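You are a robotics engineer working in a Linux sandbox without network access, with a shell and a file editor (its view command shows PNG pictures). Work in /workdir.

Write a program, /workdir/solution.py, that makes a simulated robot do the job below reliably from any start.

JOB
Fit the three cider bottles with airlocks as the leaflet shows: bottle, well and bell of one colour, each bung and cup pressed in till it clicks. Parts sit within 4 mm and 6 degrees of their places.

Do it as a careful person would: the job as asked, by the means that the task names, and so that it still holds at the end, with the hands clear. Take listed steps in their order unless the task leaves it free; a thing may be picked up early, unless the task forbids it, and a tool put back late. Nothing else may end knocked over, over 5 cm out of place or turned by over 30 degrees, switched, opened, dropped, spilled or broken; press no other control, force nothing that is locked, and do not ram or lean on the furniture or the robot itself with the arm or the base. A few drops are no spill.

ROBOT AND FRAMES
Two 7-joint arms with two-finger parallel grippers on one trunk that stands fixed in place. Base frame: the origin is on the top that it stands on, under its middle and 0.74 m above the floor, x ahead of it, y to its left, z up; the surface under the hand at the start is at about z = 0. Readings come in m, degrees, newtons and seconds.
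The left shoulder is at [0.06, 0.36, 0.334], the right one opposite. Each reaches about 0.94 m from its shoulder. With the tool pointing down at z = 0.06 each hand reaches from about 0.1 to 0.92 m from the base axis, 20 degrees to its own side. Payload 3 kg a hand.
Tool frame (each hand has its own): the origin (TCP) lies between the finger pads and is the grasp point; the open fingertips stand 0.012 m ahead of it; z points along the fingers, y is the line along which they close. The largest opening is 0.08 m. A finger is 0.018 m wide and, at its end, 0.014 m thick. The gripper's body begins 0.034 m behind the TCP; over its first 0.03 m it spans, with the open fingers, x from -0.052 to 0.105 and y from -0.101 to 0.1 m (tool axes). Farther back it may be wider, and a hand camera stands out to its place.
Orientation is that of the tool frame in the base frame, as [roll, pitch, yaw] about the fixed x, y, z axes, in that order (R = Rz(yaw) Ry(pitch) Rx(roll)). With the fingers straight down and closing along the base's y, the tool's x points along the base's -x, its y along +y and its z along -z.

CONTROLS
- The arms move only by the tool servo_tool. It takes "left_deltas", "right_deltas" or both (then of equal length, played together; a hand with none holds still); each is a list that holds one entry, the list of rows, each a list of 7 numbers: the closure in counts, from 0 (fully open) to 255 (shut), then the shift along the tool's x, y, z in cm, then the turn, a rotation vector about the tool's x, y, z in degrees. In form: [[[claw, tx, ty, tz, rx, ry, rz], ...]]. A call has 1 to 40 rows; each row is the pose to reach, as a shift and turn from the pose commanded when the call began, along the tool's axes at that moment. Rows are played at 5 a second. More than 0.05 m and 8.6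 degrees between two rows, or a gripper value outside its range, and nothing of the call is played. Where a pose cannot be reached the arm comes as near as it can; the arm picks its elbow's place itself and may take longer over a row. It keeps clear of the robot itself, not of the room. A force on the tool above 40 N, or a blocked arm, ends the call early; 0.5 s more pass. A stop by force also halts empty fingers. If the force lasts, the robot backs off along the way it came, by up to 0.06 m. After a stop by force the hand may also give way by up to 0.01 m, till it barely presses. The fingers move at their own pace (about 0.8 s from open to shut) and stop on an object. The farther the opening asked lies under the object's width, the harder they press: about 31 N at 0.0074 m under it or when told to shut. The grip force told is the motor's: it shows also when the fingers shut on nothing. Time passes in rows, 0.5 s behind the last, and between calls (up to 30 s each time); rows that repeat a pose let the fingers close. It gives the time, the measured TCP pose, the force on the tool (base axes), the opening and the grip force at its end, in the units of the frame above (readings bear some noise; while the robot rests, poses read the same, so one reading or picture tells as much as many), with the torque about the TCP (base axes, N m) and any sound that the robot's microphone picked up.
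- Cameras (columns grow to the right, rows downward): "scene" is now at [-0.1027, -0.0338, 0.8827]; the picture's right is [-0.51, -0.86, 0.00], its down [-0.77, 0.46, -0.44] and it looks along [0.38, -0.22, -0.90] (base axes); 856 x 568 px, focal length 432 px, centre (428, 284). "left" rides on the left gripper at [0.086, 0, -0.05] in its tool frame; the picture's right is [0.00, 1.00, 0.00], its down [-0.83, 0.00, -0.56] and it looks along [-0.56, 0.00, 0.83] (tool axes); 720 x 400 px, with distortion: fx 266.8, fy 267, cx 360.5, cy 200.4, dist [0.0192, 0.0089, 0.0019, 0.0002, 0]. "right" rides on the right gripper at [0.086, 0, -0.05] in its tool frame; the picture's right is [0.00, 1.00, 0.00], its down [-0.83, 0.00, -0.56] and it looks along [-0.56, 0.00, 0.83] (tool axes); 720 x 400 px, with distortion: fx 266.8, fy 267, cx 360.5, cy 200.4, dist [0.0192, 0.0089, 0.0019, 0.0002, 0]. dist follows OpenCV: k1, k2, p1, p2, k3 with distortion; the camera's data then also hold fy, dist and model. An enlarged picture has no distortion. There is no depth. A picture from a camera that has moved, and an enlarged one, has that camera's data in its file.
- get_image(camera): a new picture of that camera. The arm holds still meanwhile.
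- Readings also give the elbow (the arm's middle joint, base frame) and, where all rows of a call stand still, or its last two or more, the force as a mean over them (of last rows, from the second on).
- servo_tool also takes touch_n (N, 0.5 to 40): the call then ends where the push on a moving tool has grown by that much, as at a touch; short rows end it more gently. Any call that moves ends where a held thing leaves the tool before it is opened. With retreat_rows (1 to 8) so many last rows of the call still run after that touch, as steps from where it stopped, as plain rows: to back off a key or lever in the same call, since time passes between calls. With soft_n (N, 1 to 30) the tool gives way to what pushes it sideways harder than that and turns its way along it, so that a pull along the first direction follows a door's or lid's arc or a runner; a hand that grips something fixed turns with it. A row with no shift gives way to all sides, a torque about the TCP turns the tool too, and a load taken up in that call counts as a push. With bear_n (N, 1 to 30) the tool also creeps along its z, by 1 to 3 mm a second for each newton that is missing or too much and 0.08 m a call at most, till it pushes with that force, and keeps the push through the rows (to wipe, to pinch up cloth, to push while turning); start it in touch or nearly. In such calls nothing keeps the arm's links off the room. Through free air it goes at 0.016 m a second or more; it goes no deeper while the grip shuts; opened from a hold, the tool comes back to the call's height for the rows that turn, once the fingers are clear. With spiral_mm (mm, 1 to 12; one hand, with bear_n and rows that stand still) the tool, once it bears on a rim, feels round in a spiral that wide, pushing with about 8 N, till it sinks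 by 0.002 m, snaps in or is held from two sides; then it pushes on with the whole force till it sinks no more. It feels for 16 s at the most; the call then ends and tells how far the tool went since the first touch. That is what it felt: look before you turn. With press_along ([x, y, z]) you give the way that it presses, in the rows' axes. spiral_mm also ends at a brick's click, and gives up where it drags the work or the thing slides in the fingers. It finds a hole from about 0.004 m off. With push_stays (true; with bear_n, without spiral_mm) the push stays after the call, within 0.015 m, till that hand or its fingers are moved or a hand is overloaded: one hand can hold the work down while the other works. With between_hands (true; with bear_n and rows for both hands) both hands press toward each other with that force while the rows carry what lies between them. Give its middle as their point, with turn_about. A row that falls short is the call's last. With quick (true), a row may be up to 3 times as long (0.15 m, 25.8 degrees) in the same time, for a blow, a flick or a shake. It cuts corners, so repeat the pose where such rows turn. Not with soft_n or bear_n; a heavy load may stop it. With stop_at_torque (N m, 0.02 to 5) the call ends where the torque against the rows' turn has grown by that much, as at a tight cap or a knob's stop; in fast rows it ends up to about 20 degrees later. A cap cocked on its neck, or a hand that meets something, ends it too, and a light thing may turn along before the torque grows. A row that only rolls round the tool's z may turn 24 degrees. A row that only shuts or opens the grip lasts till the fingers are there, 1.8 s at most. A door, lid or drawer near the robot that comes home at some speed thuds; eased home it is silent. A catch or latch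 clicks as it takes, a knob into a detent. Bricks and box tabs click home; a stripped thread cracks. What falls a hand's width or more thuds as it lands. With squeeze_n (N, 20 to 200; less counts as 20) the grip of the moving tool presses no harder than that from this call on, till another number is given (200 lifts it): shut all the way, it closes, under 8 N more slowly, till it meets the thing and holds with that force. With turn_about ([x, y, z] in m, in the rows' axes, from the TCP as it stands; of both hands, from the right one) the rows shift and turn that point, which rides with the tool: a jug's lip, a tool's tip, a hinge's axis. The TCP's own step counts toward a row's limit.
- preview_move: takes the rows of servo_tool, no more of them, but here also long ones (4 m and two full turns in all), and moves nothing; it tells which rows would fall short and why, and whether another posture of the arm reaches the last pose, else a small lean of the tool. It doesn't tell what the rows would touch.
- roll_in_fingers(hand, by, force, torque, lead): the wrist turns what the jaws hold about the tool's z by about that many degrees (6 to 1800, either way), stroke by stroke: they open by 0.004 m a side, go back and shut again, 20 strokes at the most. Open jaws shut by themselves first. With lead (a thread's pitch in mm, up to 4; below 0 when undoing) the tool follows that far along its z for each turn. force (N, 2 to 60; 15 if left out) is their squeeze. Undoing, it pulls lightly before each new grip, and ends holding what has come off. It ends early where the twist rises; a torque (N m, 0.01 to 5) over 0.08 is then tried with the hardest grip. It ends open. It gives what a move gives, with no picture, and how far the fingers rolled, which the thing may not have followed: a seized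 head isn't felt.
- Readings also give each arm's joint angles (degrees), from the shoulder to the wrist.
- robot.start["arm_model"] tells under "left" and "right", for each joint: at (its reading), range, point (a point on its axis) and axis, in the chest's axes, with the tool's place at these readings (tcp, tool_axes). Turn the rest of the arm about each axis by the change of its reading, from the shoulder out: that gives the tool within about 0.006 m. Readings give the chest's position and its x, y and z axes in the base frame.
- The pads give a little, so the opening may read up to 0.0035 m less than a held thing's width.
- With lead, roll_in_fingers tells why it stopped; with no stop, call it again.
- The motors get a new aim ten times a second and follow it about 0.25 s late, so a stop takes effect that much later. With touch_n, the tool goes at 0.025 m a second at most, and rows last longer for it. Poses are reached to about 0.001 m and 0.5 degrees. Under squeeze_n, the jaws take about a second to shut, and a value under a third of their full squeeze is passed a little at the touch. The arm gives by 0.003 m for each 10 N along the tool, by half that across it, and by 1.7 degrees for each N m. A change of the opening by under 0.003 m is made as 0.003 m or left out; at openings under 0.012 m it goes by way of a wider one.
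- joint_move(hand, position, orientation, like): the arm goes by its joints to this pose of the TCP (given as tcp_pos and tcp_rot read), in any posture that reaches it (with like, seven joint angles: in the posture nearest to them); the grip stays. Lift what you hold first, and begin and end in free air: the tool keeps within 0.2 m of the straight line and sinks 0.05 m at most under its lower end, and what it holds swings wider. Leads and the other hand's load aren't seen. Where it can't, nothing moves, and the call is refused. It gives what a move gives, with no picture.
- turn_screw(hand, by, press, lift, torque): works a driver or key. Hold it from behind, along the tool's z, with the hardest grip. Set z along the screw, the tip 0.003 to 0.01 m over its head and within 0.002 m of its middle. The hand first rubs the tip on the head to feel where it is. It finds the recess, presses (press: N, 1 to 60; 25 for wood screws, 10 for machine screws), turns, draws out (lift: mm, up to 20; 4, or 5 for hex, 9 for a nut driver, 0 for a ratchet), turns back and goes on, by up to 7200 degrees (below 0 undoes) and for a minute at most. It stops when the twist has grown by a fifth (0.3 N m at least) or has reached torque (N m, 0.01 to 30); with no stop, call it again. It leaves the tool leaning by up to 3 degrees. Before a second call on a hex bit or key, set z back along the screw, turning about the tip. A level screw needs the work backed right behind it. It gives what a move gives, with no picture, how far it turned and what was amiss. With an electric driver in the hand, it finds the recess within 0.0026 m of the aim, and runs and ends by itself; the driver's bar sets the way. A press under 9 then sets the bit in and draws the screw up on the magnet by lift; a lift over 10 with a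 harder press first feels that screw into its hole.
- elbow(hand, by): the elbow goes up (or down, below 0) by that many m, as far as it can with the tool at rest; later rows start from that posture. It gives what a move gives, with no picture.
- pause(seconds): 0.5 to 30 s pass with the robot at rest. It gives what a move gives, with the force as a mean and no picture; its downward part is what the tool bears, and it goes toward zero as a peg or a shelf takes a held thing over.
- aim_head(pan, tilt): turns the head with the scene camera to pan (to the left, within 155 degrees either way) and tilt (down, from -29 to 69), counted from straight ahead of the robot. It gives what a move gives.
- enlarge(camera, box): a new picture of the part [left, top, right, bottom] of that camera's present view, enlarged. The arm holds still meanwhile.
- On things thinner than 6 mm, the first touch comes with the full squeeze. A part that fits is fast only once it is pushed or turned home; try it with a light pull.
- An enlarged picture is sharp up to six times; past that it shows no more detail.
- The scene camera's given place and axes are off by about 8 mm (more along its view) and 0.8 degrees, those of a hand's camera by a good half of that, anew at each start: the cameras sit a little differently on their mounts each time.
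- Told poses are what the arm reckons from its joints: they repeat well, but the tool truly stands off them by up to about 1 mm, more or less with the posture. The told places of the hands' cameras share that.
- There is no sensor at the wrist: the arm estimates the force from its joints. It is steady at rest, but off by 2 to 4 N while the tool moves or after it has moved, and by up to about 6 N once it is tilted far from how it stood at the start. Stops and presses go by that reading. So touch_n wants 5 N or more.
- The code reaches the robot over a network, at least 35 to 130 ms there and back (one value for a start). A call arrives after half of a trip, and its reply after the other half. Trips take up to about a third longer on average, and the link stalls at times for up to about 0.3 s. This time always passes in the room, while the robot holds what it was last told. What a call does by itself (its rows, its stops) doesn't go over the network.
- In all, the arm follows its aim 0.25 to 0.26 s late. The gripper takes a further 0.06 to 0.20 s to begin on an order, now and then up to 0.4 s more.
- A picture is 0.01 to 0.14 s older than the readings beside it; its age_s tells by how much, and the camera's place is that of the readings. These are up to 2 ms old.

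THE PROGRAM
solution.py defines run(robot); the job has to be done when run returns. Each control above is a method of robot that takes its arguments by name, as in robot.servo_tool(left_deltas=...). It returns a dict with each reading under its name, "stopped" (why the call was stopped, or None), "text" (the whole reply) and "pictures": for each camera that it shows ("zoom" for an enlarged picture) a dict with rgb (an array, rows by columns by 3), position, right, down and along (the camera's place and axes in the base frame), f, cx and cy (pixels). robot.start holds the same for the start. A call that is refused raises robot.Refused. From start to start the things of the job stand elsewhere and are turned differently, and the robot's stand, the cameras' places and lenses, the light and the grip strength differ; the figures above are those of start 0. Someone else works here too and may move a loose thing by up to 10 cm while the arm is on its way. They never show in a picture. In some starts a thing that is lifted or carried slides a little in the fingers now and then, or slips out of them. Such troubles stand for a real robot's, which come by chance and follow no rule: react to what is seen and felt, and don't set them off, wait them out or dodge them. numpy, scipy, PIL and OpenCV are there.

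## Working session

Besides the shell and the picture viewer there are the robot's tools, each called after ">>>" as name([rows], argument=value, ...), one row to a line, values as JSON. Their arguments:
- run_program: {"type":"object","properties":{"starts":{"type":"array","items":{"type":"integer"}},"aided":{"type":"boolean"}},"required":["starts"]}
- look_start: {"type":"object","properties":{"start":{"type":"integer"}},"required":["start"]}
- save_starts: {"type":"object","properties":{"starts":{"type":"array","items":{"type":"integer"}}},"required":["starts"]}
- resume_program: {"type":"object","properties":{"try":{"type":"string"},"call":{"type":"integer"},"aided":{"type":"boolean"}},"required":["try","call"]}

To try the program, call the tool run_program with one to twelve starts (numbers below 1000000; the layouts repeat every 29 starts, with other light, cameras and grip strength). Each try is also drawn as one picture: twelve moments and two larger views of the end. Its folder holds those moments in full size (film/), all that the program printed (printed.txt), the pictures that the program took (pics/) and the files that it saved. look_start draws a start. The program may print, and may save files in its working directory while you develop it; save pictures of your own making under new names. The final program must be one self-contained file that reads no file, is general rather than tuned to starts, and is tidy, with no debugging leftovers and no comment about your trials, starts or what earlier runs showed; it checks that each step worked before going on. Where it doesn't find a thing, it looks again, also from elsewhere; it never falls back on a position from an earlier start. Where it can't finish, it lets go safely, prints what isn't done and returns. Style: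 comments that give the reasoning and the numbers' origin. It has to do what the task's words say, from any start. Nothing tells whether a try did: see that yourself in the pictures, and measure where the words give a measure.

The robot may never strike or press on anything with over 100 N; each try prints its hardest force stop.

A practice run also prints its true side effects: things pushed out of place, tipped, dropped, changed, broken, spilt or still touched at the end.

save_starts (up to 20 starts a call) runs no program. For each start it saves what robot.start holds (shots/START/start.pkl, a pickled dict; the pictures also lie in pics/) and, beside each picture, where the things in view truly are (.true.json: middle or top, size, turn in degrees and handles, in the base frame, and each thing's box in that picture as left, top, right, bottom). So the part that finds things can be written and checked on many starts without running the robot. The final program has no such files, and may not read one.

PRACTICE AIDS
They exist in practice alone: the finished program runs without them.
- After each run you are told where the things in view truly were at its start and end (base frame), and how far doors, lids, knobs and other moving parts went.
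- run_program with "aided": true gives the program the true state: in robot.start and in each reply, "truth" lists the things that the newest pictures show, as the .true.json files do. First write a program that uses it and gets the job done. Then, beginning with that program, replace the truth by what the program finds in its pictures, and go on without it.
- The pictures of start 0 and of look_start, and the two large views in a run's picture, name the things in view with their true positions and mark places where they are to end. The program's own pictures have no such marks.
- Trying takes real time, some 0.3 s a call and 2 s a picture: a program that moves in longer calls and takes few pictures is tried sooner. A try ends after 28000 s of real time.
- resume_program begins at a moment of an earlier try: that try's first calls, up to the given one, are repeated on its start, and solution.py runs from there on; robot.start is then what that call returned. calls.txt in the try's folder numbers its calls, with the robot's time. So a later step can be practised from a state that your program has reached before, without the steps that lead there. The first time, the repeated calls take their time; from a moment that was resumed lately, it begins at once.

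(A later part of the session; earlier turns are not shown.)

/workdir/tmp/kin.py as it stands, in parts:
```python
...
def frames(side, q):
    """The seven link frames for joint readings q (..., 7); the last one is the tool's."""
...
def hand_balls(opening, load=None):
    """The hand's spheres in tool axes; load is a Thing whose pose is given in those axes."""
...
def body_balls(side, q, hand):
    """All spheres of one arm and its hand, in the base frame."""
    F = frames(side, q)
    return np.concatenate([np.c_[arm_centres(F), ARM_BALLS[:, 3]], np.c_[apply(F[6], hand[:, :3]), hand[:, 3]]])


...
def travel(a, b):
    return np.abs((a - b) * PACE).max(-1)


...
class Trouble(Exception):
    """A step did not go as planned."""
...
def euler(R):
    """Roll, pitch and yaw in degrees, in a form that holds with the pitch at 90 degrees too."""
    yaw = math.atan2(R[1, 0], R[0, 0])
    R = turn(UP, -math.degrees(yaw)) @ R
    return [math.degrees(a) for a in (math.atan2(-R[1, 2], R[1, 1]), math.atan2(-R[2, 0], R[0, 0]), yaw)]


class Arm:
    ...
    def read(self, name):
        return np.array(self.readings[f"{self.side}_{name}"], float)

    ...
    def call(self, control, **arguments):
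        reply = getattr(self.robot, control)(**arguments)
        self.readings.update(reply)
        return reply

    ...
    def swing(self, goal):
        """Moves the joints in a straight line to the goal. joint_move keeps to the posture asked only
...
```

```bash
cd /workdir; cat src/a_head.py src/b_kin.py src/c_things.py
```

```text
import itertools
import math
from collections import namedtuple

import cv2
import numpy as np
from scipy.sparse.csgraph import dijkstra
from scipy.spatial.distance import cdist
from scipy.spatial.transform import Rotation

UP = np.array([0.0, 0.0, 1.0])
SIDES = ("left", "right")


def unit(v):
    v = np.asarray(v, float)
    return v / np.maximum(np.linalg.norm(v, axis=-1, keepdims=True), 1e-12)


def turn(axis, degrees):
    return Rotation.from_rotvec(unit(axis) * math.radians(degrees)).as_matrix()


def angle_between(a, b):
    return math.degrees(math.acos(np.clip(unit(a) @ unit(b), -1, 1)))


def pose(R, p):
    T = np.zeros(np.broadcast_shapes(np.shape(R)[:-2], np.shape(p)[:-1]) + (4, 4))
    T[..., :3, :3], T[..., :3, 3], T[..., 3, 3] = R, p, 1
    return T


def shifted(T, d):
    """The pose T moved by d along the base axes."""
    return pose(T[..., :3, :3], T[..., :3, 3] + d)


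def apply(T, points):
    return np.asarray(points) @ T[:3, :3].T + T[:3, 3]


def across(axis):
    """Two unit vectors square to the axis and to each other."""
    u = unit(np.cross(axis, UP if abs(axis[2]) < 0.9 else [1.0, 0, 0]))
    return u, np.cross(axis, u)


# ---------------------------------------------------------------- kinematics
# Link table (modified Denavit-Hartenberg: a, d, twist) as read off robot.start["arm_model"].
LINKS = [(0, 0.334, 0), (0, 0, -90), (0, 0.316, 90), (0.0825, 0, 90),
         (-0.0825, 0.384, -90), (0, 0, 90), (0.088, 0.207, 90)]
BASE = {"left": np.array([0.06, 0.36, 0.0]), "right": np.array([0.06, -0.36, 0.0])}
# Table angle = sign * reading + offset; the left arm counts its rolling joints the other way round.
SIGN = {"left": np.array([-1, 1, -1, -1, -1, -1, -1]), "right": np.array([1, 1, 1, -1, 1, -1, 1])}
OFFSET = np.array([0, 0, 0, 0, 0, 180, 180])
Q_LOW = np.array([-164, -99, -164, 6, -164, -33, -209.0])
Q_HIGH = np.array([164, 99, 164, 174, 164, 179, 119.0])


def link(i, theta):
    a, d, twist = LINKS[i]
    ca, sa = round(math.cos(math.radians(twist))), round(math.sin(math.radians(twist)))
    c, s = np.cos(theta), np.sin(theta)
    T = np.zeros(np.shape(theta) + (4, 4))
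    T[..., 0, 0], T[..., 0, 1], T[..., 0, 3] = c, -s, a
    T[..., 1, 0], T[..., 1, 1], T[..., 1, 2], T[..., 1, 3] = s * ca, c * ca, -sa, -sa * d
    T[..., 2, 0], T[..., 2, 1], T[..., 2, 2], T[..., 2, 3] = s * sa, c * sa, ca, ca * d
    T[..., 3, 3] = 1
    return T


def frames(side, q):
    """The seven link frames for joint readings q (..., 7); the last one is the tool's."""
    theta = np.radians(SIGN[side] * np.asarray(q, float) + OFFSET)
    T, out = pose(np.eye(3), BASE[side]), []
    for i in range(7):
        T = T @ link(i, theta[..., i])
        out.append(T)
    return np.stack(out, -3)


def postures(side, T, last):
    """Closed-form inverse kinematics: for tool poses T (..., 4, 4) and readings of the last joint
    (...), the four postures (..., 4, 7), NaN where there is none within the joints' ranges."""
    t7 = np.radians(SIGN[side][6] * last + OFFSET[6])
    T6 = T @ np.linalg.inv(link(6, t7))
    R6 = T6[..., :3, :3]
    v = np.einsum("...ji,...j->...i", R6, BASE[side] + [0, 0, LINKS[0][1]] - T6[..., :3, 3])
    d3, a, d5 = LINKS[2][1], LINKS[3][0], LINKS[4][1]
    upper, fore = math.hypot(d3, a), math.hypot(d5, a)
    out = []
    with np.errstate(invalid="ignore"):
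        # The distance from shoulder to wrist fixes the elbow, ...
        inner = np.arccos((upper ** 2 + fore ** 2 - (v ** 2).sum(-1)) / (2 * upper * fore))
        t4 = inner + math.atan2(d3, a) + math.atan2(d5, a) - 2 * np.pi
        wx = a - a * np.cos(t4) - d3 * np.sin(t4)
        wy = -d5 + a * np.sin(t4) - d3 * np.cos(t4)
        # ... the shoulder's bearing from the wrist fixes joints 5 and 6, and the rest turns the shoulder.
        s5 = np.arcsin(v[..., 2] / wx)
        for t5 in (s5, np.pi - s5):
            t6 = np.arctan2(wy, wx * np.cos(t5)) - np.arctan2(v[..., 1], v[..., 0])
            R = R6 @ np.swapaxes((link(3, t4) @ link(4, t5) @ link(5, t6))[..., :3, :3], -1, -2)
            for k in (1, -1):
                t1 = np.arctan2(k * R[..., 1, 2], k * R[..., 0, 2])
                t2 = k * np.arccos(np.clip(R[..., 2, 2], -1, 1))
                t3 = np.arctan2(k * R[..., 2, 1], -k * R[..., 2, 0])
                out.append(np.stack(np.broadcast_arrays(t1, t2, t3, t4, t5, t6, t7), -1))
        q = (np.degrees(np.stack(out, -2)) - OFFSET) * SIGN[side]
        q = (q - Q_LOW) % 360 + Q_LOW
        q[~(q <= Q_HIGH).all(-1)] = np.nan
    return q

# ---------------------------------------------------------------- shapes
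class Solid:
    """A solid that is given by a plane outline in mm; distances to the outline are kept in a table."""

    def __init__(self, outline, cell):
        self.outline, self.cell = np.array(outline, float) / 1000, cell
        self.low, self.high = self.outline.min(0) - 0.03, self.outline.max(0) + 0.03
        axes = [np.arange(a, b + cell, cell) for a, b in zip(self.low, self.high)]
        p = np.stack(np.meshgrid(*axes, indexing="ij"), -1)
        distance, inside = np.full(p.shape[:2], np.inf), np.zeros(p.shape[:2], bool)
        for a, b in zip(self.outline, np.roll(self.outline, -1, 0)):
            if a[1] != b[1]:
                crossing = a[0] + (p[..., 1] - a[1]) * (b[0] - a[0]) / (b[1] - a[1])
                inside ^= ((a[1] > p[..., 1]) != (b[1] > p[..., 1])) & (p[..., 0] < crossing)
            if a[0] or b[0]:
                t = np.clip((p - a) @ (b - a) / ((b - a) @ (b - a)), 0, 1)
                distance = np.minimum(distance, np.linalg.norm(p - a - t[..., None] * (b - a), axis=-1))
        self.table = np.where(inside, -distance, distance)

    def plane_distance(self, u, v):
        p = np.stack([u, v], -1)
        near = np.clip(p, self.low, self.high)
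        index = np.rint((near - self.low) / self.cell).astype(int)
        d = self.table[index[..., 0], index[..., 1]]
        return np.where(d > 0, np.sqrt(d ** 2 + ((p - near) ** 2).sum(-1)), d)


class Lathe(Solid):
    """An outline (radius, height), run anticlockwise and turned about z."""

    def __init__(self, outline, cell=0.0004):
        super().__init__(outline, cell)
        r, (h0, h1) = self.outline[:, 0].max(), (self.outline[:, 1].min(), self.outline[:, 1].max())
        self.box = np.array([[-r, -r, h0], [r, r, h1]])

    def distance(self, p):
        return self.plane_distance(np.hypot(p[..., 0], p[..., 1]), p[..., 2])

    def edges(self, eye, spacing):
        """Points and tangents on the lines that a picture from the eye may show: the rings at the
        outline's corners, and the two limbs of each cone between them."""
        points, tangents = [], []
        before, after = np.roll(self.outline, 1, 0), np.roll(self.outline, -1, 0)
        for last, (r, h), (r2, h2) in zip(before, self.outline, after):
            if r > 0 and (r2, h2) != (r, h) and angle_between([r, h] - last, [r2 - r, h2 - h]) > 25:
                a = np.linspace(0, 2 * np.pi, max(8, int(2 * np.pi * r / spacing)), endpoint=False)
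                points.append(np.stack([r * np.cos(a), r * np.sin(a), np.full_like(a, h)], 1))
                tangents.append(np.stack([-np.sin(a), np.cos(a), 0 * a], 1))
            if h2 > h and r > 0:
                cosine = (r + (eye[2] - h) * (r2 - r) / (h2 - h)) / max(math.hypot(eye[0], eye[1]), 1e-6)
                count = int(round(math.hypot(r2 - r, h2 - h) / spacing))
                for way in (1, -1) if abs(cosine) < 0.97 and count else ():
                    a = math.atan2(eye[1], eye[0]) + way * math.acos(cosine)
                    start = np.array([r * math.cos(a), r * math.sin(a), h])
                    line = np.array([r2 * math.cos(a), r2 * math.sin(a), h2]) - start
                    points.append(start + (np.arange(count)[:, None] + 0.5) / count * line)
                    tangents.append(np.tile(unit(line), (count, 1)))
        return np.concatenate(points), np.concatenate(tangents)


class Prism(Solid):
    """An outline (x, z), drawn out along y to the given length in mm."""

    def __init__(self, outline, length):
        super().__init__(outline, 0.001)
        self.half = length / 2000
        (x0, z0), (x1, z1) = self.outline.min(0), self.outline.max(0)
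        self.box = np.array([[x0, -self.half, z0], [x1, self.half, z1]])

    def distance(self, p):
        a, b = self.plane_distance(p[..., 0], p[..., 2]), np.abs(p[..., 1]) - self.half
        return np.hypot(np.maximum(a, 0), np.maximum(b, 0)) + np.minimum(np.maximum(a, b), 0)

    def edges(self, eye, spacing):
        points, tangents = [], []
        for (x, z), (x2, z2) in zip(self.outline, np.roll(self.outline, -1, 0)):
            for y, end in ((-self.half, (x2, -self.half, z2)), (self.half, (x2, self.half, z2)),
                           (-self.half, (x, self.half, z))):
                line = np.subtract(end, (x, y, z))
                count = int(np.linalg.norm(line) / spacing / 2)
                points.append((x, y, z) + (np.arange(count)[:, None] + 0.5) / max(count, 1) * line)
                tangents.append(np.tile(unit(line), (count, 1)))
        return np.concatenate(points), np.concatenate(tangents)


def slab(width, length, height):
    return Prism([(-width / 2, 0), (width / 2, 0), (width / 2, height), (-width / 2, height)], length)


def tube(inner, outer, height):
    return Lathe([(inner, 0), (outer, 0), (outer, height), (inner, height)])


def at(solid, x=0.0, y=0.0, z=0.0):
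    return solid, np.array([x, y, z])


# Sizes in mm, measured in close-up pictures. A part's z runs from its foot to its top, as it is fitted.
WELL = Lathe([(30.5, 0), (38.5, 0), (38.5, 26), (34, 26), (30.5, 21)])
WELL_PITCH, RACK_TOP, BOARD_TOP = 0.1, 0.016, 0.015
SOCKETS = ((-0.07, tube(13, 18, 16)), (0.0, tube(10, 15, 16)), (0.07, tube(5, 10, 16)))
SOLIDS = {
    "bottle": [at(Lathe([(0, 0), (26, 0), (28.5, 5), (28.5, 103), (26, 118), (13, 148), (13, 158), (14.3, 160),
                         (14.3, 166), (13, 168), (0, 168)])), at(tube(28, 29, 51), z=0.049)],
    "bung": [at(Lathe([(4.7, 0), (7.3, 0), (9, 4), (9, 15), (15.5, 15), (15.5, 32), (6.2, 32), (4.7, 29)]))],
    "cup": [at(Lathe([(0, 0), (2.8, 0), (4.3, 3), (4.3, 15), (8.7, 15), (8.7, 23), (18.7, 31), (18.7, 77),
                      (16.5, 77), (16.5, 33), (0, 33)]))],
    "bell": [at(Lathe([(10, 0), (12, 0), (12, 22), (15.5, 28), (15.5, 36), (20.5, 36), (20.5, 40), (9, 40),
                       (9, 56), (0, 56), (0, 34), (10, 34)]))],
    "rack": [at(slab(110, 320, 16))] + [at(WELL, y=k * WELL_PITCH, z=RACK_TOP) for k in (-1, 0, 1)],
    "board": [at(slab(230, 230, 15))] + [at(s, x, y, BOARD_TOP) for x, s in SOCKETS for y in (-0.07, 0, 0.07)],
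    "leaflet": [at(Prism([(-96, 0), (96, 0), (0, 265)], 420))],
    "foot": [at(Prism([(-155, 0), (75, 0), (75, 18), (-155, 18)], 190)),
             at(Prism([(-155, 0), (0, 0), (0, 140), (-60, 140), (-155, 85)], 150)),
             at(Lathe([(0, 0), (80, 0), (58, 140), (58, 270), (0, 270)], 0.002))],
}
COLOURS = ("green", "yellow", "red")
# Extra room kept round what a touch would topple, and round the robot, whose own guard stops the arm early.
BERTHS = {"leaflet": 0.012, "bottle": 0.008, "foot": 0.008}


class Thing:
    """Something on the table: its kind, its colour if that matters, and the pose T of its foot."""

    def __init__(self, kind, T, colour=None):
        self.kind, self.T, self.colour, self.solids = kind, T, colour, SOLIDS[kind]
        corners = np.concatenate([solid.box + offset for solid, offset in self.solids])
        self.middle, self.size = (corners.min(0) + corners.max(0)) / 2, np.ptp(corners, axis=0)
        self.radius = np.linalg.norm(self.size) / 2
        self.berth = BERTHS.get(kind, 0.0)

    def __str__(self):
        return f"{self.colour} {self.kind}" if self.colour else self.kind

    @property
    def centre(self):
        return apply(self.T, self.middle)

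    @property
    def axis(self):
        return unit(self.T[:3, 2])

    def moved(self, T):
        return Thing(self.kind, T, self.colour)

    def distance(self, points):
        p = apply(np.linalg.inv(self.T), points)
        return np.min([solid.distance(p - offset) for solid, offset in self.solids], 0)


class Balls:
    """An obstacle made of spheres (x, y, z, radius)."""
    berth = BERTHS["foot"]

    def __init__(self, balls):
        self.balls = np.asarray(balls, float)
        self.centre = self.balls[:, :3].mean(0)
        self.radius = (np.linalg.norm(self.balls[:, :3] - self.centre, axis=1) + self.balls[:, 3]).max()

    def distance(self, points):
        return (cdist(points, self.balls[:, :3]) - self.balls[:, 3]).min(1)


def chain(start, end, count):
    return np.linspace(start, end, count).tolist()


# Spheres (x, y, z, radius) that cover the first six links, each in its link's frame.
LINK_BALLS = [
    [(0, -0.07, 0, 0.062), (0, -0.04, -0.06, 0.06), (0, 0, -0.13, 0.06)],
    [(0, 0, 0.07, 0.062), (0, -0.06, 0.04, 0.06), (0, -0.12, 0.01, 0.06), (0, -0.18, 0, 0.058)],
    [(0, 0, -0.08, 0.062), (0.04, 0.03, -0.035, 0.062), (0.0825, 0.058, 0, 0.06)],
    [(0, 0, 0.058, 0.06), (-0.04, 0.04, 0.03, 0.062), (-0.0825, 0.09, 0, 0.062)],
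    [(0, 0, -0.23, 0.062), (0, 0.04, -0.18, 0.055), (0, 0.07, -0.135, 0.043), (0, 0.085, -0.09, 0.038),
     (0, 0.088, -0.045, 0.043), (0, 0.082, 0, 0.053)],
    [(0, 0, 0, 0.056), (0.045, 0.01, 0, 0.052), (0.088, 0.036, 0, 0.048), (0.088, -0.015, 0, 0.048)],
]
ARM_BALLS = np.concatenate(LINK_BALLS)
ARM_LINK = np.repeat(np.arange(6), [len(balls) for balls in LINK_BALLS])
# The gripper in tool axes: body, flange, the box opposite the camera, the camera and its stalk.
PALM_BALLS = np.array(
    chain((0, -0.085, -0.053, 0.02), (0, 0.085, -0.053, 0.02), 9)
    + chain((0, -0.075, -0.08, 0.029), (0, 0.075, -0.08, 0.029), 5)
    + [(0, 0, -0.135, 0.048), (0, -0.062, -0.13, 0.03)]
    + [(-0.043, y, z, 0.011) for y in (-0.008, 0.008) for z in (-0.052, -0.08)]
    + [(0.091, 0, -0.066, 0.026), (0.06, 0, -0.085, 0.014), (0.04, 0, -0.098, 0.014)])
WIDEST = [0, 8, 9, 13, 15, 20]  # those that stand out far enough to meet the own arm
# One finger, with y counted from its pad: 18 mm wide, 15 mm thick at the tip, 27 mm at the root.
FINGER_BALLS = np.array(
    [(x, y, z, 0.003) for x in (-0.0058, 0, 0.0058) for y in (0.003, 0.012) for z in (0.009, 0.001, -0.007)]
    + [(0, 0.012, -0.017, 0.011), (0, 0.016, -0.028, 0.012)])
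PAD = 0.003  # the pads' middle lies this far ahead of the TCP
# The post of the head, with its foot and bracket, and the head.
POST = Balls([(0, 0, 0.03, 0.052), (0.02, 0, 0.09, 0.045), (0.065, 0, 0.105, 0.035), (-0.11, 0, 0.88, 0.1)]
             + chain((-0.03, 0, 0.1, 0.045), (-0.15, 0, 0.83, 0.036), 16))
FEET = {side: Thing("foot", pose(np.eye(3), BASE[side])) for side in SIDES}


def hand_balls(opening, load=None):
    """The hand's spheres in tool axes; load is a Thing whose pose is given in those axes."""
    finger = FINGER_BALLS + [0, opening / 2, 0, 0]
    balls = [PALM_BALLS, finger, finger * [1, -1, 1, 1]]
    if load is not None:
        r, height = load.size[0] / 2, load.size[2]
        heights = np.linspace(r * 0.6, height - r * 0.6, 2 + int(height / r))
        balls.append(np.c_[apply(load.T, np.outer(heights, UP)), np.full(len(heights), r * 1.15)])
    return np.concatenate(balls)


def carried(T, points):
    """Points (n, 3) taken along by each of the poses T (..., 4, 4)."""
    return points @ np.swapaxes(T[..., :3, :3], -1, -2) + T[..., None, :3, 3]


def arm_centres(F):
    """The centres of ARM_BALLS for link frames F."""
    return np.concatenate([carried(F[..., i, :, :], ARM_BALLS[ARM_LINK == i, :3]) for i in range(6)], -2)


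def body_balls(side, q, hand):
    """All spheres of one arm and its hand, in the base frame."""
    F = frames(side, q)
    return np.concatenate([np.c_[arm_centres(F), ARM_BALLS[:, 3]], np.c_[apply(F[6], hand[:, :3]), hand[:, 3]]])
```

```bash
cd /workdir; cat src/d_plan.py src/e_vision.py
```

```text
# ---------------------------------------------------------------- planning
HOME = np.array([0, -20, 0, 130, 0, 65, -45.0])  # elbow up, fingers down, the last joint at mid range
SPAN = np.array([90, 70, 90, 120, 90, 90, 150.0])  # how far from HOME a joint begins to look contorted
PACE = np.array([1, 1, 1, 1, 1, 1, 0.6])  # the last joint swings little, so its travel counts less
PARKED = np.array([0, -60, 0, 100, 0, 70, 0.0])  # leaning back, with the hand 0.9 m above the table
FAR = 0.06  # gaps wider than this are all alike
TRANSIT_GAP = 0.03  # kept on the way, since the arm follows a planned posture only to within some degrees


def shortfall(value, least, ample):
    """A cost that is 0 from ample on, grows to 1 at least, and is infinite below that."""
    with np.errstate(invalid="ignore"):
        return np.where(value >= least, np.clip((ample - value) / (ample - least), 0, 1) ** 2, np.inf)


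def travel(a, b):
    return np.abs((a - b) * PACE).max(-1)


def posture_cost(q):
    """Keeps joints off their limits, and the arm from stretching out or folding the hand onto the forearm."""
    margin = np.minimum(q - np.maximum(Q_LOW, [-180, -180, -180, 25, -180, -180, -220]),
                        np.minimum(Q_HIGH, [180, 180, 180, 180, 180, 160, 180]) - q)
    cost = 2 * shortfall(margin, 2.5, 14).sum(-1) + 0.25 * (((q - HOME) / SPAN) ** 2).sum(-1)
    return np.where(np.isnan(cost), np.inf, cost)


def slide(side, q, shift, steps=8):
    """The postures (steps, n, 7) through which servo_tool takes q (n, 7) when it shifts the tool in a
    straight line: it uses the least joint motion."""
    F = frames(side, q)
    start, path = F[:, 6], []
    for step in range(1, steps + 1):
        axes = F[..., :3, 2] * SIGN[side][:, None]
        J = np.concatenate([np.cross(axes, F[:, 6:, :3, 3] - F[..., :3, 3]), axes], -1)
        twist = 0.5 * np.cross(F[:, 6, :3, :3], start[:, :3, :3], axis=1).sum(-1)
        error = np.concatenate([start[:, :3, 3] + shift * step / steps - F[:, 6, :3, 3], twist], -1)
        gain = np.linalg.solve(np.swapaxes(J, 1, 2) @ J + 1e-5 * np.eye(6), error[..., None])
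        q = q + np.degrees(J @ gain)[..., 0]
        F = frames(side, q)
        path.append(q)
    path = np.array(path)
    path[:, np.linalg.norm(start[:, :3, 3] + shift - F[:, 6, :3, 3], axis=1) > 0.006] = np.nan
    return path


class Scope:
    """What one arm can do among the obstacles, short of the walls at x and y = walls."""

    def __init__(self, side, obstacles, walls):
        self.side, self.obstacles, self.walls = side, obstacles, walls

    def without(self, *things):
        return Scope(self.side, [o for o in self.obstacles if o not in things], self.walls)

    def gap(self, centres, radii):
        """The least distance to any obstacle of each set of spheres (..., n, 3)."""
        p, r = centres.reshape(-1, 3), np.broadcast_to(radii, centres.shape[:-1]).ravel()
        gap = np.minimum(np.minimum(p[:, 2], (self.walls - p[:, :2]).min(1)) - r, FAR)
        square = (p ** 2).sum(1)
        for thing in self.obstacles:
            c = thing.centre
            near = np.flatnonzero(square - 2 * (p @ c) + c @ c < (thing.radius + FAR + r) ** 2)
            if len(near):
                gap[near] = np.minimum(gap[near], thing.distance(p[near]) - r[near] - thing.berth)
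        return gap.reshape(centres.shape[:-1]).min(-1)

    def hand_gap(self, T, hand):
        return self.gap(carried(T, hand[:, :3]), hand[:, 3])

    def arm_gap(self, q):
        """The least distance of the links to the obstacles, and of the wrist and palm to the own arm."""
        F = frames(self.side, q)
        links, radii = arm_centres(F), ARM_BALLS[:, 3]
        palm, palm_radii = carried(F[..., 6, :, :], PALM_BALLS[WIDEST, :3]), PALM_BALLS[WIDEST, 3]
        gap = self.gap(links[..., ARM_LINK >= 2, :], radii[ARM_LINK >= 2])
        for a, ra, near, slack in ((palm, palm_radii, ARM_LINK <= 1, 0.0), (palm, palm_radii, ARM_LINK == 4, 0.015),
                                   (links[..., ARM_LINK >= 4, :], radii[ARM_LINK >= 4], ARM_LINK <= 1, 0.015)):
            d = np.linalg.norm(a[..., None, :] - links[..., None, near, :], axis=-1) - ra[:, None] - radii[near]
            gap = np.minimum(gap, d.min((-1, -2)) + slack)
        return gap

    def arm_cost(self, q):
        cost = posture_cost(q)
        fine = np.isfinite(cost)
        if fine.any():
            cost[fine] += 2 * shortfall(self.arm_gap(q[fine]), 0.008, 0.045)
        return cost

    def reach(self, T, shifts=(), keep=2):
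        """The best postures for the tool poses T (n, 4, 4) from which the tool can also make each of the
        straight shifts (n, 3). Returns the index of the pose, the cost, and the posture at the pose and at
        the end of each shift."""
        q = postures(self.side, T[:, None], np.arange(-200, 115, 9.0)).reshape(len(T), -1, 7)
        cost = posture_cost(q)
        best = np.argsort(cost, 1)[:, :14]
        q = np.take_along_axis(q, best[..., None], 1)
        cost = self.arm_cost(q)
        best = np.argsort(cost, 1)[:, :keep]
        index, rank = np.nonzero(np.isfinite(np.take_along_axis(cost, best, 1)))
        q, cost = q[index, best[index, rank]], cost[index, best[index, rank]]
        ends = [q]
        for shift in shifts:
            path = slide(self.side, q, np.broadcast_to(shift, (len(T), 3))[index])
            cost = np.maximum(cost, self.arm_cost(path[1::2]).max(0))
            ends.append(path[-1])
        fine = np.isfinite(cost)
        return index[fine], cost[fine], np.array(ends)[:, fine]

    def route(self, start, goal, hand, upright=None):
        """Postures that lead from start to goal by straight lines of the joints, or None. The tool-axes
        direction upright, if given, stays within 15 degrees of the vertical."""
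        def gaps(q):
            T = frames(self.side, q)[..., 6, :, :]
            gap = np.minimum(self.arm_gap(q), self.hand_gap(T, hand))
            return gap if upright is None else np.where(T[..., 2, :3] @ upright > math.cos(0.26), gap, -1)

        start_gap, goal_gap = gaps(np.array([start, goal]))

        def free(a, b):
            q = np.linspace(a, b, 2 + int(travel(a, b) / 2.5))
            # Near both ends the gap is what it is, and has to widen by a millimetre in two degrees.
            need = np.minimum(start_gap + 0.0005 * travel(q, start), goal_gap + 0.0005 * travel(q, goal))
            return (gaps(q) >= np.minimum(need - 0.002, TRANSIT_GAP)).all()

        if free(start, goal):
            return [goal]
        rng = np.random.default_rng(0)
        for count in (60, 300):
            nodes = self.stepping_stones(start, goal, count, rng)
            nodes = np.concatenate([[start, goal], nodes[gaps(nodes) >= TRANSIT_GAP]])
            # Edges are checked only once they lie on the shortest way; each stop costs like 20 degrees.
            length = cdist(nodes * PACE, nodes * PACE) ** 1.2 + 20 ** 1.2
            length[0, 1], checked = np.inf, set()
            for _ in range(150):
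                far, before = dijkstra(length, indices=0, return_predecessors=True)
                if np.isinf(far[1]):
                    break
                way = [1]
                while way[0]:
                    way.insert(0, before[way[0]])
                for i, j in zip(way, way[1:]):
                    if (i, j) not in checked and not free(nodes[i], nodes[j]):
                        length[i, j] = length[j, i] = np.inf
                        break
                    checked.add((i, j))
                else:
                    return list(nodes[way[1:]])
        return None

    def stepping_stones(self, start, goal, count, rng):
        """Postures to go by: raised from both ends, raised from the line between them, and strewn about it."""
        ends = np.repeat([start, goal], 6, 0)
        raised = slide(self.side, ends, np.outer(np.tile(np.arange(1, 7) * 0.05, 2), UP))[-1]
        between = start + rng.random((count, 1)) * (goal - start)
        strewn = between + rng.random((count, 1)) * (HOME - between) * 0.6 + rng.normal(0, 14, (count, 7))
        T = frames(self.side, np.where(rng.random((count, 1)) < 0.5, start, goal))[:, 6]
        spun = Rotation.from_rotvec(np.outer(rng.normal(0, 1.0, count), UP)).as_matrix() @ T[:, :3, :3]
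        places = frames(self.side, between)[:, 6, :3, 3] + rng.normal(0, 0.07, (count, 3))
        places[:, 2] = rng.uniform(0.3, 0.55, count)
        q = postures(self.side, pose(spun, places)[:, None], np.arange(-200, 115, 9.0)).reshape(count, -1, 7)
        level = q[np.arange(count), np.argmin(posture_cost(q) + np.nan_to_num(travel(q, between[:, None])) / 60, 1)]
        nodes = np.concatenate([raised, strewn, level])
        return nodes[np.isfinite(posture_cost(nodes))]


# ---------------------------------------------------------------- pictures
# Hue and its tolerance in degrees, once the grey table is made neutral. The woods lie between bung and yellow.
HUES = {"green": (112, 28), "yellow": (49, 9), "red": (358, 10), "bung": (10, 9), "board": (23, 9)}


def ramp(value, low, high):
    return np.clip((value - low) / (high - low), 0, 1)


def sample(image, uv):
    """The image at the places uv (rows, columns, 2); NaN outside it."""
    uv = np.clip(uv, -1e4, 1e4).astype(np.float32)
    return cv2.remap(image, uv, None, cv2.INTER_LINEAR, borderMode=cv2.BORDER_CONSTANT, borderValue=[np.nan] * 4)


class View:
    """A hand camera's picture, with the robot's own body (spheres) blanked out."""

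    def __init__(self, picture, arm, body):
        self.arm, self.f = arm, picture["f"]
        self.middle = np.array([picture["cx"], picture["cy"]]) - 0.5
        self.told = pose(np.stack([picture[k] for k in ("right", "down", "along")], 1), picture["position"])
        self.rgb = cv2.GaussianBlur(picture["rgb"].astype(np.float32) / 255, (0, 0), 0.7)
        self.blank = np.zeros(self.rgb.shape[:2], np.float32)
        angles = np.linspace(0, 2 * np.pi, 16, endpoint=False)[:, None]
        for *centre, radius in body:
            if apply(np.linalg.inv(self.T), centre)[2] > radius + 0.01:
                u, v = across(unit(centre - self.eye))
                rim = self.project(centre + (radius + 0.0015) * (u * np.cos(angles) + v * np.sin(angles)))
                cv2.fillConvexPoly(self.blank, np.rint(np.clip(rim, -2e4, 2e4)).astype(np.int32), math.nan)

    @property
    def T(self):
        return self.told @ self.arm.mount

    @property
    def eye(self):
        return self.T[:3, 3]

    def project(self, points, T=None):
        p = apply(np.linalg.inv(self.T if T is None else T), points)
        return self.middle + self.f * p[..., :2] / np.maximum(p[..., 2:], 1e-4)

    def pixel(self, point):
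        """The size of a pixel at that point, in m."""
        return max(apply(np.linalg.inv(self.T), point)[2], 0.01) / self.f

    def shows(self, points):
        return np.isfinite(sample(self.blank, self.project(np.reshape(points, (1, -1, 3)))))[0]

    def tones(self):
        """Brightness and two opposed colours, as logarithms: an edge then is as strong in shade as in sun."""
        r, g, b = np.moveaxis(np.log(self.rgb + 0.08), -1, 0)
        return np.stack([(r + g + b) / 3, r - g, (r + g) / 2 - b], -1) + self.blank[..., None]

    def likeness(self, name, points):
        """How much the picture has the named colour at the points (rows, columns, 3); NaN where unseen."""
        uv = self.project(points)
        rgb = sample(self.rgb, uv) / self.arm.grey + sample(self.blank, uv)[..., None]
        if name == "white":
            return np.log(rgb.min(-1) + 0.08)
        hue, saturation, value = np.moveaxis(cv2.cvtColor(np.nan_to_num(rgb), cv2.COLOR_RGB2HSV), -1, 0)
        off = np.abs((hue - HUES[name][0] + 180) % 360 - 180) / HUES[name][1]
        return ramp(off, 1.5, 0.5) * ramp(saturation * value / (value + 0.03), 0.18, 0.36) + 0 * rgb[..., 0]


def grid(centre, half, cell):
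    """A level grid of points (rows along y, columns along x) about the centre."""
    x, y = (np.arange(-round(h / cell), round(h / cell) + 1) * cell for h in np.broadcast_to(half, 2))
    return centre + np.stack([*np.meshgrid(x, y), np.zeros((len(y), len(x)))], -1)


def mean_seen(values):
    """The mean along the first axis of what is not NaN, else 0."""
    seen = np.isfinite(values)
    return np.where(seen, values, 0).sum(0) / np.maximum(seen.sum(0), 1)


def peaks(score, apart, count, least):
    """Indices of the highest places of a map that lie that many cells apart."""
    score, found = score.copy(), []
    while len(found) < count and score.max() > least:
        row, column = np.unravel_index(score.argmax(), score.shape)
        found.append((row, column))
        cv2.circle(score, (int(column), int(row)), int(apart), -9.0, -1)
    return found


def grey_of(view):
    """The camera's colour cast: the median tint of the picture's dull half, which is mostly the table."""
    rgb = sample(view.rgb + view.blank[..., None], view.project(grid([0.3, view.eye[1], 0], (0.25, 0.4), 0.01)))
    rgb = rgb[np.isfinite(rgb).all(-1)]
    saturation = 1 - rgb.min(1) / (rgb.max(1) + 0.01)
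    tint = np.median((rgb / (rgb.mean(1, keepdims=True) + 1e-3))[saturation <= np.median(saturation)], 0)
    return tint.astype(np.float32)


def find_wells(view, centre, half):
    """The rack, from three coloured rings in a row, and the colours of its wells along its y; or None."""
    cell = 0.002
    points = grid([*centre[:2], RACK_TOP + WELL.box[1, 2]], half, cell)
    radius = np.linalg.norm(grid(np.zeros(3), 0.056, cell), axis=-1)
    ring, outside, inside = abs(radius - 0.035) < 0.004, abs(radius - 0.05) < 0.005, radius < 0.024
    kernel = ring / ring.sum() - 0.5 * outside / outside.sum() - 0.5 * inside / inside.sum()
    rings = []
    for colour in COLOURS:
        score = cv2.filter2D(np.nan_to_num(view.likeness(colour, points)), -1, kernel.astype(np.float32))
        rings.append([(score[at], points[at], colour) for at in peaks(score, 0.03 / cell, 5, 0.15)])
    best = None
    for three in itertools.product(*rings):
        for a, b, c in itertools.permutations(three):
            way = unit(c[1] - a[1])
            middle = (a[1] + b[1] + c[1]) / 3
            error = max(np.linalg.norm(middle + k * WELL_PITCH * way - r[1]) for k, r in zip((-1, 0, 1), (a, b, c)))
            score = a[0] + b[0] + c[0] - error / 0.02
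            if error < 0.012 and way[1] >= 0 and (best is None or score > best[0]):
                T = pose(np.stack([np.cross(way, UP), way, UP], 1), middle * [1, 1, 0])
                best = score, Thing("rack", T), (a[2], b[2], c[2])
    return best and best[1:]
```

```bash
cd /workdir; cat src/f_robot.py src/dev_rec.py src/p9*.py tmp/rec.py tmp/mont.py
```

```text
# ---------------------------------------------------------------- one arm
class Trouble(Exception):
    """A step did not go as planned."""


# The hand camera in tool axes (right, down, along; place), its picture's size and focal length.
CAMERA = pose(np.array([[0, 1, 0], unit([-0.83, 0, -0.56]), unit([-0.56, 0, 0.83])]).T, [0.086, 0, -0.05])
WIDTH, HEIGHT, FOCAL = 720, 400, 267
FULL_OPEN = 0.08


def euler(R):
    """Roll, pitch and yaw in degrees, in a form that holds with the pitch at 90 degrees too."""
    yaw = math.atan2(R[1, 0], R[0, 0])
    R = turn(UP, -math.degrees(yaw)) @ R
    return [math.degrees(a) for a in (math.atan2(-R[1, 2], R[1, 1]), math.atan2(-R[2, 0], R[0, 0]), yaw)]


class Arm:
    def __init__(self, robot, side, readings):
        self.robot, self.side, self.readings = robot, side, readings
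        self.claw = 0
        self.load = None  # the part in the fingers, with its pose in tool axes
        self.mount = np.eye(4)  # how the camera truly stands off its told pose
        self.grey = np.ones(3, np.float32)  # the tint that grey has in its pictures

    def read(self, name):
        return np.array(self.readings[f"{self.side}_{name}"], float)

    @property
    def T(self):
        return pose(Rotation.from_euler("xyz", self.read("tcp_rot"), degrees=True).as_matrix(), self.read("tcp_pos"))

    @property
    def q(self):
        return self.read("joint angles")

    @property
    def opening(self):
        return float(self.read("gripper_width"))

    @property
    def hand(self):
        return hand_balls(self.opening, self.load)

    def call(self, control, **arguments):
        reply = getattr(self.robot, control)(**arguments)
        self.readings.update(reply)
        return reply

    def rows(self, T, step):
        """servo_tool's rows for a straight line to the pose T; 7 degrees a row is within its limit."""
        D = np.linalg.inv(self.T) @ T
        shift, twist = D[:3, 3], Rotation.from_matrix(D[:3, :3]).as_rotvec(degrees=True)
        count = min(40, 1 + int(max(np.linalg.norm(shift) / step, np.linalg.norm(twist) / 7)))
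        rows = [[self.claw] + (np.r_[shift * 100, twist] * (i + 1) / count).tolist() for i in range(count)]
        return {f"{self.side}_deltas": [rows]}

    def glide(self, T, step=0.025, **options):
        return self.call("servo_tool", **self.rows(T, step), **options)

    def grip(self, opening):
        self.claw = int(round(255 * (1 - min(opening, FULL_OPEN) / FULL_OPEN)))
        return self.call("servo_tool", **{f"{self.side}_deltas": [[[self.claw] + [0] * 6]]})

    def swing(self, goal):
        """Moves the joints in a straight line to the goal. joint_move keeps to the posture asked only
        over short ways, hence the steps."""
        start, done, stride = self.q, 0.0, 24.0
        while done < 1:
            length = max(travel(start, goal), 1.0)
            ahead = done + (1 - done) / math.ceil((1 - done) * length / stride)
            q = start + ahead * (goal - start)
            T = frames(self.side, q)[6]
            try:
                reply = self.call("joint_move", hand=self.side, position=T[:3, 3].tolist(),
                                  orientation=euler(T[:3, :3]), like=q.tolist())
            except self.robot.Refused as refusal:
                stride /= 2
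                if stride < 4:
                    raise Trouble(f"the {self.side} arm refuses a move: {refusal}")
                continue
            elbows = frames(self.side, [q, self.q])[:, 3, :3, 3]
            if reply["stopped"] or np.linalg.norm(elbows[0] - elbows[1]) > 0.08:
                raise Trouble(f"the {self.side} arm did not arrive as planned")
            done = ahead + 1e-9

    def picture(self, box):
        """The part of the hand camera's view in the box; enlarged pictures are free of distortion."""
        reply = self.robot.enlarge(camera=self.side, box=[float(v) for v in box])
        return reply["pictures"]["zoom"]

    def box_round(self, point, radius):
        """The box, of the picture's own shape, that holds a sphere."""
        x, y, z = apply(np.linalg.inv(self.T @ CAMERA), point)
        z = max(z, 0.03)
        half = np.clip(FOCAL * radius * math.hypot(y, z) / z ** 2, HEIGHT / 12, HEIGHT / 2)
        half = np.array([half * WIDTH / HEIGHT, half])
        middle = np.clip([WIDTH / 2 + FOCAL * x / z, HEIGHT / 2 + FOCAL * y / z], half, [WIDTH, HEIGHT] - half)
        return np.r_[middle - half, middle + half]


def looking(eye, target, rolls):
    """Tool poses that show the target from the eye, in the middle of the part of the picture that the
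    fingers leave free (10 degrees above its centre). At roll 0 the picture's down is away from the robot."""
    along = unit(np.subtract(target, eye))
    right = unit(np.cross([1.0, 0, 0], along))
    R = np.stack([right, np.cross(along, right), along], 1)
    return np.array([pose(R @ turn(UP, roll) @ turn([1, 0, 0], -10), eye) for roll in rolls]) @ np.linalg.inv(CAMERA)


import pickle, time
np.set_printoptions(precision=4, suppress=True, linewidth=170)
class Recorder:
    def __init__(s, robot):
        s.r = robot; s.Refused = robot.Refused; s.start = robot.start; s.f = open('log.pkl', 'wb'); s.n = 0
        s.dump(('start', {}, robot.start))
    def dump(s, e):
        name, k, r = e
        if isinstance(r, dict):
            r = dict(r); r['pictures'] = {c: {a: b for a, b in p.items() if a != 'rgb'} for c, p in r.get('pictures', {}).items()}
        pickle.dump((name, k, r), s.f); s.f.flush()
    def __getattr__(s, name):
        def f(**k):
            s.n += 1
            try: r = getattr(s.r, name)(**k)
            except s.Refused as e:
                s.dump((name, k, str(e))); print(f'[{s.n}] REFUSED', name, e); raise
            s.dump((name, k, r)); s.last = r
            ex = [l for l in r['text'].split('\n') if l and not l.startswith(('left_', 'right_', 'chest', 'head', 't:', 'left joints', 'right joints'))]
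            if ex and name not in ('enlarge', 'get_image'): print(f'[{s.n}]', name, ex)
            return r
        return f
def run(robot):
    robot = Recorder(robot); R = dict(robot.start); arms = {s: Arm(robot, s, R) for s in SIDES}
    SOLIDS['unknown'] = [at(Prism([(420, 0), (800, 0), (800, 270), (500, 270), (420, 170)], 2400)), at(Prism([(0, 0), (420, 0), (420, 170), (0, 170)], 2400))]
    unknown = Thing('unknown', np.eye(4))
    def scope(side):
        o = arms['left' if side == 'right' else 'right']
        return Scope(side, [POST, *FEET.values(), unknown, Balls(body_balls(o.side, o.q, o.hand))], np.array([0.76, 0.8]))
    def go(side, q):
        a = arms[side]
        for g in scope(side).route(a.q, q, a.hand): a.swing(g)
    def view(side, eye, target, roll=0, spread=30):
        a = arms[side]; sc = scope(side); rolls = roll + np.arange(-spread, spread + 1, 15)
        T = looking(eye, target, rolls); i, c, q = sc.reach(T)
        c = c + abs(rolls[i] - roll) / 30 + travel(q[0], a.q) / 150 + shortfall(sc.hand_gap(T, a.hand)[i], 0.015, 0.03)
        if not np.isfinite(c).any(): print('NO VIEW', side, eye, roll); return False
        k = np.argmin(c)
        go(side, q[0, k]); return True
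    def shot(a, box): return View(a.picture(box), a, np.concatenate([body_balls(b.side, b.q, b.hand) for b in arms.values()]))
    L, Rt = arms['left'], arms['right']
    go('right', PARKED)
    view('left', [0.3, 0.05, 0.58], [0.28, 0.05, 0]); v = shot(L, [0, 0, 720, 400]); L.grey = grey_of(v)
    rack, colours = find_wells(v, [0.3, 0], (0.25, 0.6)); c = rack.centre; print(c, colours)
    for a, k in ((L, 1), (Rt, -1)):
        if a is Rt: go('left', PARKED)
        for dy, x in ((0.38, 0.24), (0.13, 0.36)):
            if view(a.side, [x, c[1] + dy * k, 0.58], [0.28, c[1] + dy * k, 0]):
                for box in ([0, 0, 720, 400], [180, 0, 540, 200], [180, 100, 540, 300]): a.picture(box)
        for roll in (-75, 75):
            off = np.array([0.06, 0, 0]) @ turn(UP, roll)
            if view(a.side, c + [0.0, 0, 0.34] + off, c, roll): a.picture(a.box_round(c, 0.17))
    go('right', PARKED)
    robot.get_image(camera='scene')
import pickle,glob,cv2,numpy as np
def load(run,rgb=True):
    L=[]; f=open(run+'/log.pkl','rb')
    while True:
        try: L.append(pickle.load(f))
        except Exception: break
    if rgb:
        import os
        files=sorted(glob.glob(run+'/pics/*.png'),key=lambda f:int(os.path.basename(f).split('_')[0]))[3:]
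        for n,(name,k,r) in enumerate(L):
            if isinstance(r,dict):
                for c,p in r['pictures'].items():
                    fn=f'{run}/pics/000_{c}.png' if n==0 else files.pop(0) if files else ''
                    p['file']=fn; im=cv2.imread(fn) if fn else None
                    p['rgb']=None if im is None else np.ascontiguousarray(im[:,:,::-1])
    return L
def views_of(L,K):
    R=dict(L[0][2]); arms={s:K.Arm(None,s,R) for s in K.SIDES}; V=[]
    for n,(name,k,r) in enumerate(L):
        if not isinstance(r,dict): continue
        if name=='enlarge':
            a=arms[k['camera']]
            v=K.View(r['pictures']['zoom'],a,np.concatenate([K.body_balls(b.side,b.q,b.hand) for b in arms.values()])); v.n=n; v.truth=r.get('truth'); v.box=k['box']; v.tool=a.T; V.append(v)
        elif name!='get_image': R.update(r)
    return arms,V
import cv2,numpy as np,sys,os
def mont(ims,cols=2,w=720,h=400,out='/workdir/tmp/m.jpg',labels=None):
    if os.path.exists(out): os.remove(out)
    T=[]
    for k,im in enumerate(ims):
        s=min(w/im.shape[1],h/im.shape[0]); r=cv2.resize(im,(int(im.shape[1]*s),int(im.shape[0]*s)),interpolation=cv2.INTER_AREA if s<1 else cv2.INTER_CUBIC)
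        t=np.zeros((h,w,3),np.uint8); t[:r.shape[0],:r.shape[1]]=r[:h,:w]
        if labels: cv2.putText(t,str(labels[k]),(4,16),0,0.5,(0,0,0),3); cv2.putText(t,str(labels[k]),(4,16),0,0.5,(0,255,255),1)
        T.append(t)
    while len(T)%cols: T.append(np.zeros((h,w,3),np.uint8))
    cv2.imwrite(out,np.vstack([np.hstack(T[i:i+cols]) for i in range(0,len(T),cols)]),[1,90])
if __name__=='__main__':
    cols,w,h=map(int,sys.argv[1:4]); f=sys.argv[4:]
    mont([cv2.imread(x) for x in f],cols,w,h,labels=[os.path.basename(x)[:-4] for x in f])
```

```bash
cd /workdir; python - <<'E'
import re
s=open('src/d_plan.py').read()
s=s.replace("PARKED = np.array([0, -60, 0, 100, 0, 70, 0.0])  # leaning back, with the hand 0.9 m above the table","PARKED = np.array([-55, -35, 0, 115, 0, 100, -45.0])  # swung to its own side, the hand over 0.5 m up")
open('src/d_plan.py','w').write(s)
s=open('src/f_robot.py').read()
old=s[s.index("    def swing"):s.index("    def picture")]
new='''    def swing(self, goal):
        """Moves the joints in a straight line to the goal. joint_move keeps to the posture asked only
        over short ways, hence the steps of at most 18 degrees and 0.12 m."""
        start, done, stride = self.q, 0.0, 1.0
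        way = frames(self.side, np.linspace(start, goal, 12))[:, 6, :3, 3]
        length = max(travel(start, goal) / 18, np.linalg.norm(np.diff(way, axis=0), axis=1).sum() / 0.12, 0.01)
        while done < 1:
            ahead = done + (1 - done) / math.ceil((1 - done) * length / stride)
            q = start + ahead * (goal - start)
            T = frames(self.side, q)[6]
            try:
                reply = self.call("joint_move", hand=self.side, position=T[:3, 3].tolist(),
                                  orientation=euler(T[:3, :3]), like=q.tolist())
            except self.robot.Refused as refusal:
                stride /= 2
                if stride < 0.2:
                    raise Trouble(f"the {self.side} arm refuses a move: {refusal}")
                continue
            elbows = frames(self.side, [q, self.q])[:, 3, :3, 3]
            if reply["stopped"] or np.linalg.norm(elbows[0] - elbows[1]) > 0.08:
                raise Trouble(f"the {self.side} arm did not arrive as planned")
            done = ahead + 1e-9

'''
s=s.replace(old,new); open('src/f_robot.py','w').write(s)
E
cat > build.sh <<'E'
#!/bin/sh
# usage: build.sh main   (dev: with recorder)
cd /workdir
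cat src/a_head.py src/b_kin.py src/c_things.py src/d_plan.py src/e_vision.py src/f_robot.py > tmp/kin.py
cat tmp/kin.py src/dev_rec.py src/$1.py > solution.py
E
chmod +x build.sh; ./build.sh p9; cd tmp; python -c "
import kin as K, numpy as np
for s in K.SIDES:
    F=K.frames(s,K.PARKED); print(F[6][:3,3],F[6][:3,2], F[3][:3,3]); b=K.body_balls(s,K.PARKED,K.hand_balls(0.08)); print((b[:,:3]+b[:,3:]).max(0),(b[:,:3]-b[:,3:]).min(0))
"
```

```text
[0.2539664  0.63701272 0.58109964] [-2.39839907e-17  8.63676107e-18 -1.00000000e+00] [-0.0051985  0.2668869  0.6401721]
[0.30870232 0.74072138 0.87209964] [-0.11270932  0.17361946  0.144     ]
[ 0.2539664  -0.63701272  0.58109964] [-2.39839907e-17 -8.63676107e-18 -1.00000000e+00] [-0.0051985 -0.2668869  0.6401721]
[ 0.32366214 -0.17361946  0.87209964] [-0.11270932 -0.74072138  0.144     ]
```

>>> run_program(starts=[118,119], aided=true)

```text
start 118: the program ran to its end; ended at 78 s after 76 calls; force stops 0; side effects: none; picture: runs/017_start118/film.png
truly, at the start (base frame, m): green cider bottle middle [0.296, 0.676, 0.084], turned 22.0 degrees; green airlock bell middle [0.13, 0.129, 0.023], turned -177.0 degrees; yellow airlock bell middle [0.532, -0.032, 0.028], turned 87.0 degrees; red cider bottle middle [0.376, 0.486, 0.084], turned -172.0 degrees; red airlock bell middle [0.444, 0.098, 0.028], turned -59.0 degrees; rubber bung middle [0.17, -0.191, 0.016], turned -46.0 degrees; airlock cup middle [0.52, 0.035, 0.019], turned 65.0 degrees; rubber bung middle [0.156, 0.177, 0.016], turned 72.0 degrees; airlock cup middle [0.345, 0.156, 0.019], turned 93.0 degrees; rubber bung middle [0.515, -0.114, 0.016], turned -70.0 degrees; airlock cup middle [0.239, -0.1, 0.019], turned 95.0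 degrees; leaflet middle [0.611, 0.287, 0.133], turned -86.0 degrees; airlock board middle [0.374, -0.045, 0.016], turned -86.0 degrees
truly, at the end (base frame, m): green cider bottle middle [0.296, 0.676, 0.084], turned 22.0 degrees; green airlock bell middle [0.13, 0.129, 0.023], turned -177.0 degrees; yellow airlock bell middle [0.532, -0.032, 0.028], turned 87.0 degrees; red cider bottle middle [0.376, 0.486, 0.084], turned -172.0 degrees; red airlock bell middle [0.444, 0.098, 0.028], turned -59.0 degrees; rubber bung middle [0.17, -0.191, 0.016], turned -46.0 degrees; airlock cup middle [0.52, 0.035, 0.019], turned 65.0 degrees; rubber bung middle [0.156, 0.177, 0.016], turned 72.0 degrees; airlock cup middle [0.345, 0.156, 0.019], turned 93.0 degrees; rubber bung middle [0.515, -0.114, 0.016], turned -70.0 degrees; airlock cup middle [0.239, -0.1, 0.019], turned 95.0 degrees
[0.2707 0.2393 0.021 ] ('red', 'yellow', 'green')
NO VIEW right [0.2862 0.2973 0.361 ] -75

start 119: the program ran to its end; ended at 78 s after 76 calls; force stops 0; side effects: none; picture: runs/017_start119/film.png
truly, at the start (base frame, m): green cider bottle middle [0.339, 0.47, 0.084], turned -96.0 degrees; green airlock bell middle [0.376, -0.138, 0.043], turned 3.0 degrees; yellow cider bottle middle [0.232, 0.539, 0.084], turned 74.0 degrees; yellow airlock bell middle [0.342, 0.074, 0.028], turned 80.0 degrees; red cider bottle middle [0.4, 0.3, 0.084], turned -34.0 degrees; red airlock bell middle [0.319, -0.193, 0.043], turned 85.0 degrees; rubber bung middle [0.228, -0.185, 0.031], turned 148.0 degrees; airlock cup middle [0.376, -0.043, 0.034], turned -60.0 degrees; rubber bung middle [0.162, -0.002, 0.016], turned 115.0 degrees; airlock cup middle [0.138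, -0.183, 0.019], turned 146.0 degrees; rubber bung middle [0.338, -0.321, 0.016], turned -56.0 degrees; airlock cup middle [0.317, -0.059, 0.034], turned 5.0 degrees; leaflet middle [0.615, 0.1, 0.133], turned -87.0 degrees; airlock board middle [0.284, -0.148, 0.016], turned -93.0 degrees
truly, at the end (base frame, m): green cider bottle middle [0.339, 0.47, 0.084], turned -96.0 degrees; green airlock bell middle [0.376, -0.138, 0.043], turned 3.0 degrees; yellow airlock bell middle [0.342, 0.074, 0.028], turned 80.0 degrees; red cider bottle middle [0.4, 0.3, 0.084], turned -34.0 degrees; red airlock bell middle [0.319, -0.193, 0.043], turned 85.0 degrees; rubber bung middle [0.228, -0.185, 0.031], turned 148.0 degrees; airlock cup middle [0.376, -0.043, 0.034], turned -60.0 degrees; rubber bung middle [0.162, -0.002, 0.016], turned 115.0 degrees; airlock cup middle [0.138, -0.183, 0.019], turned 146.0 degrees; rubber bung middle [0.338, -0.321, 0.016], turned -56.0 degrees; airlock cup middle [0.317, -0.059, 0.034], turned 5.0 degrees
[0.268  0.1527 0.021 ] ('red', 'yellow', 'green')
```

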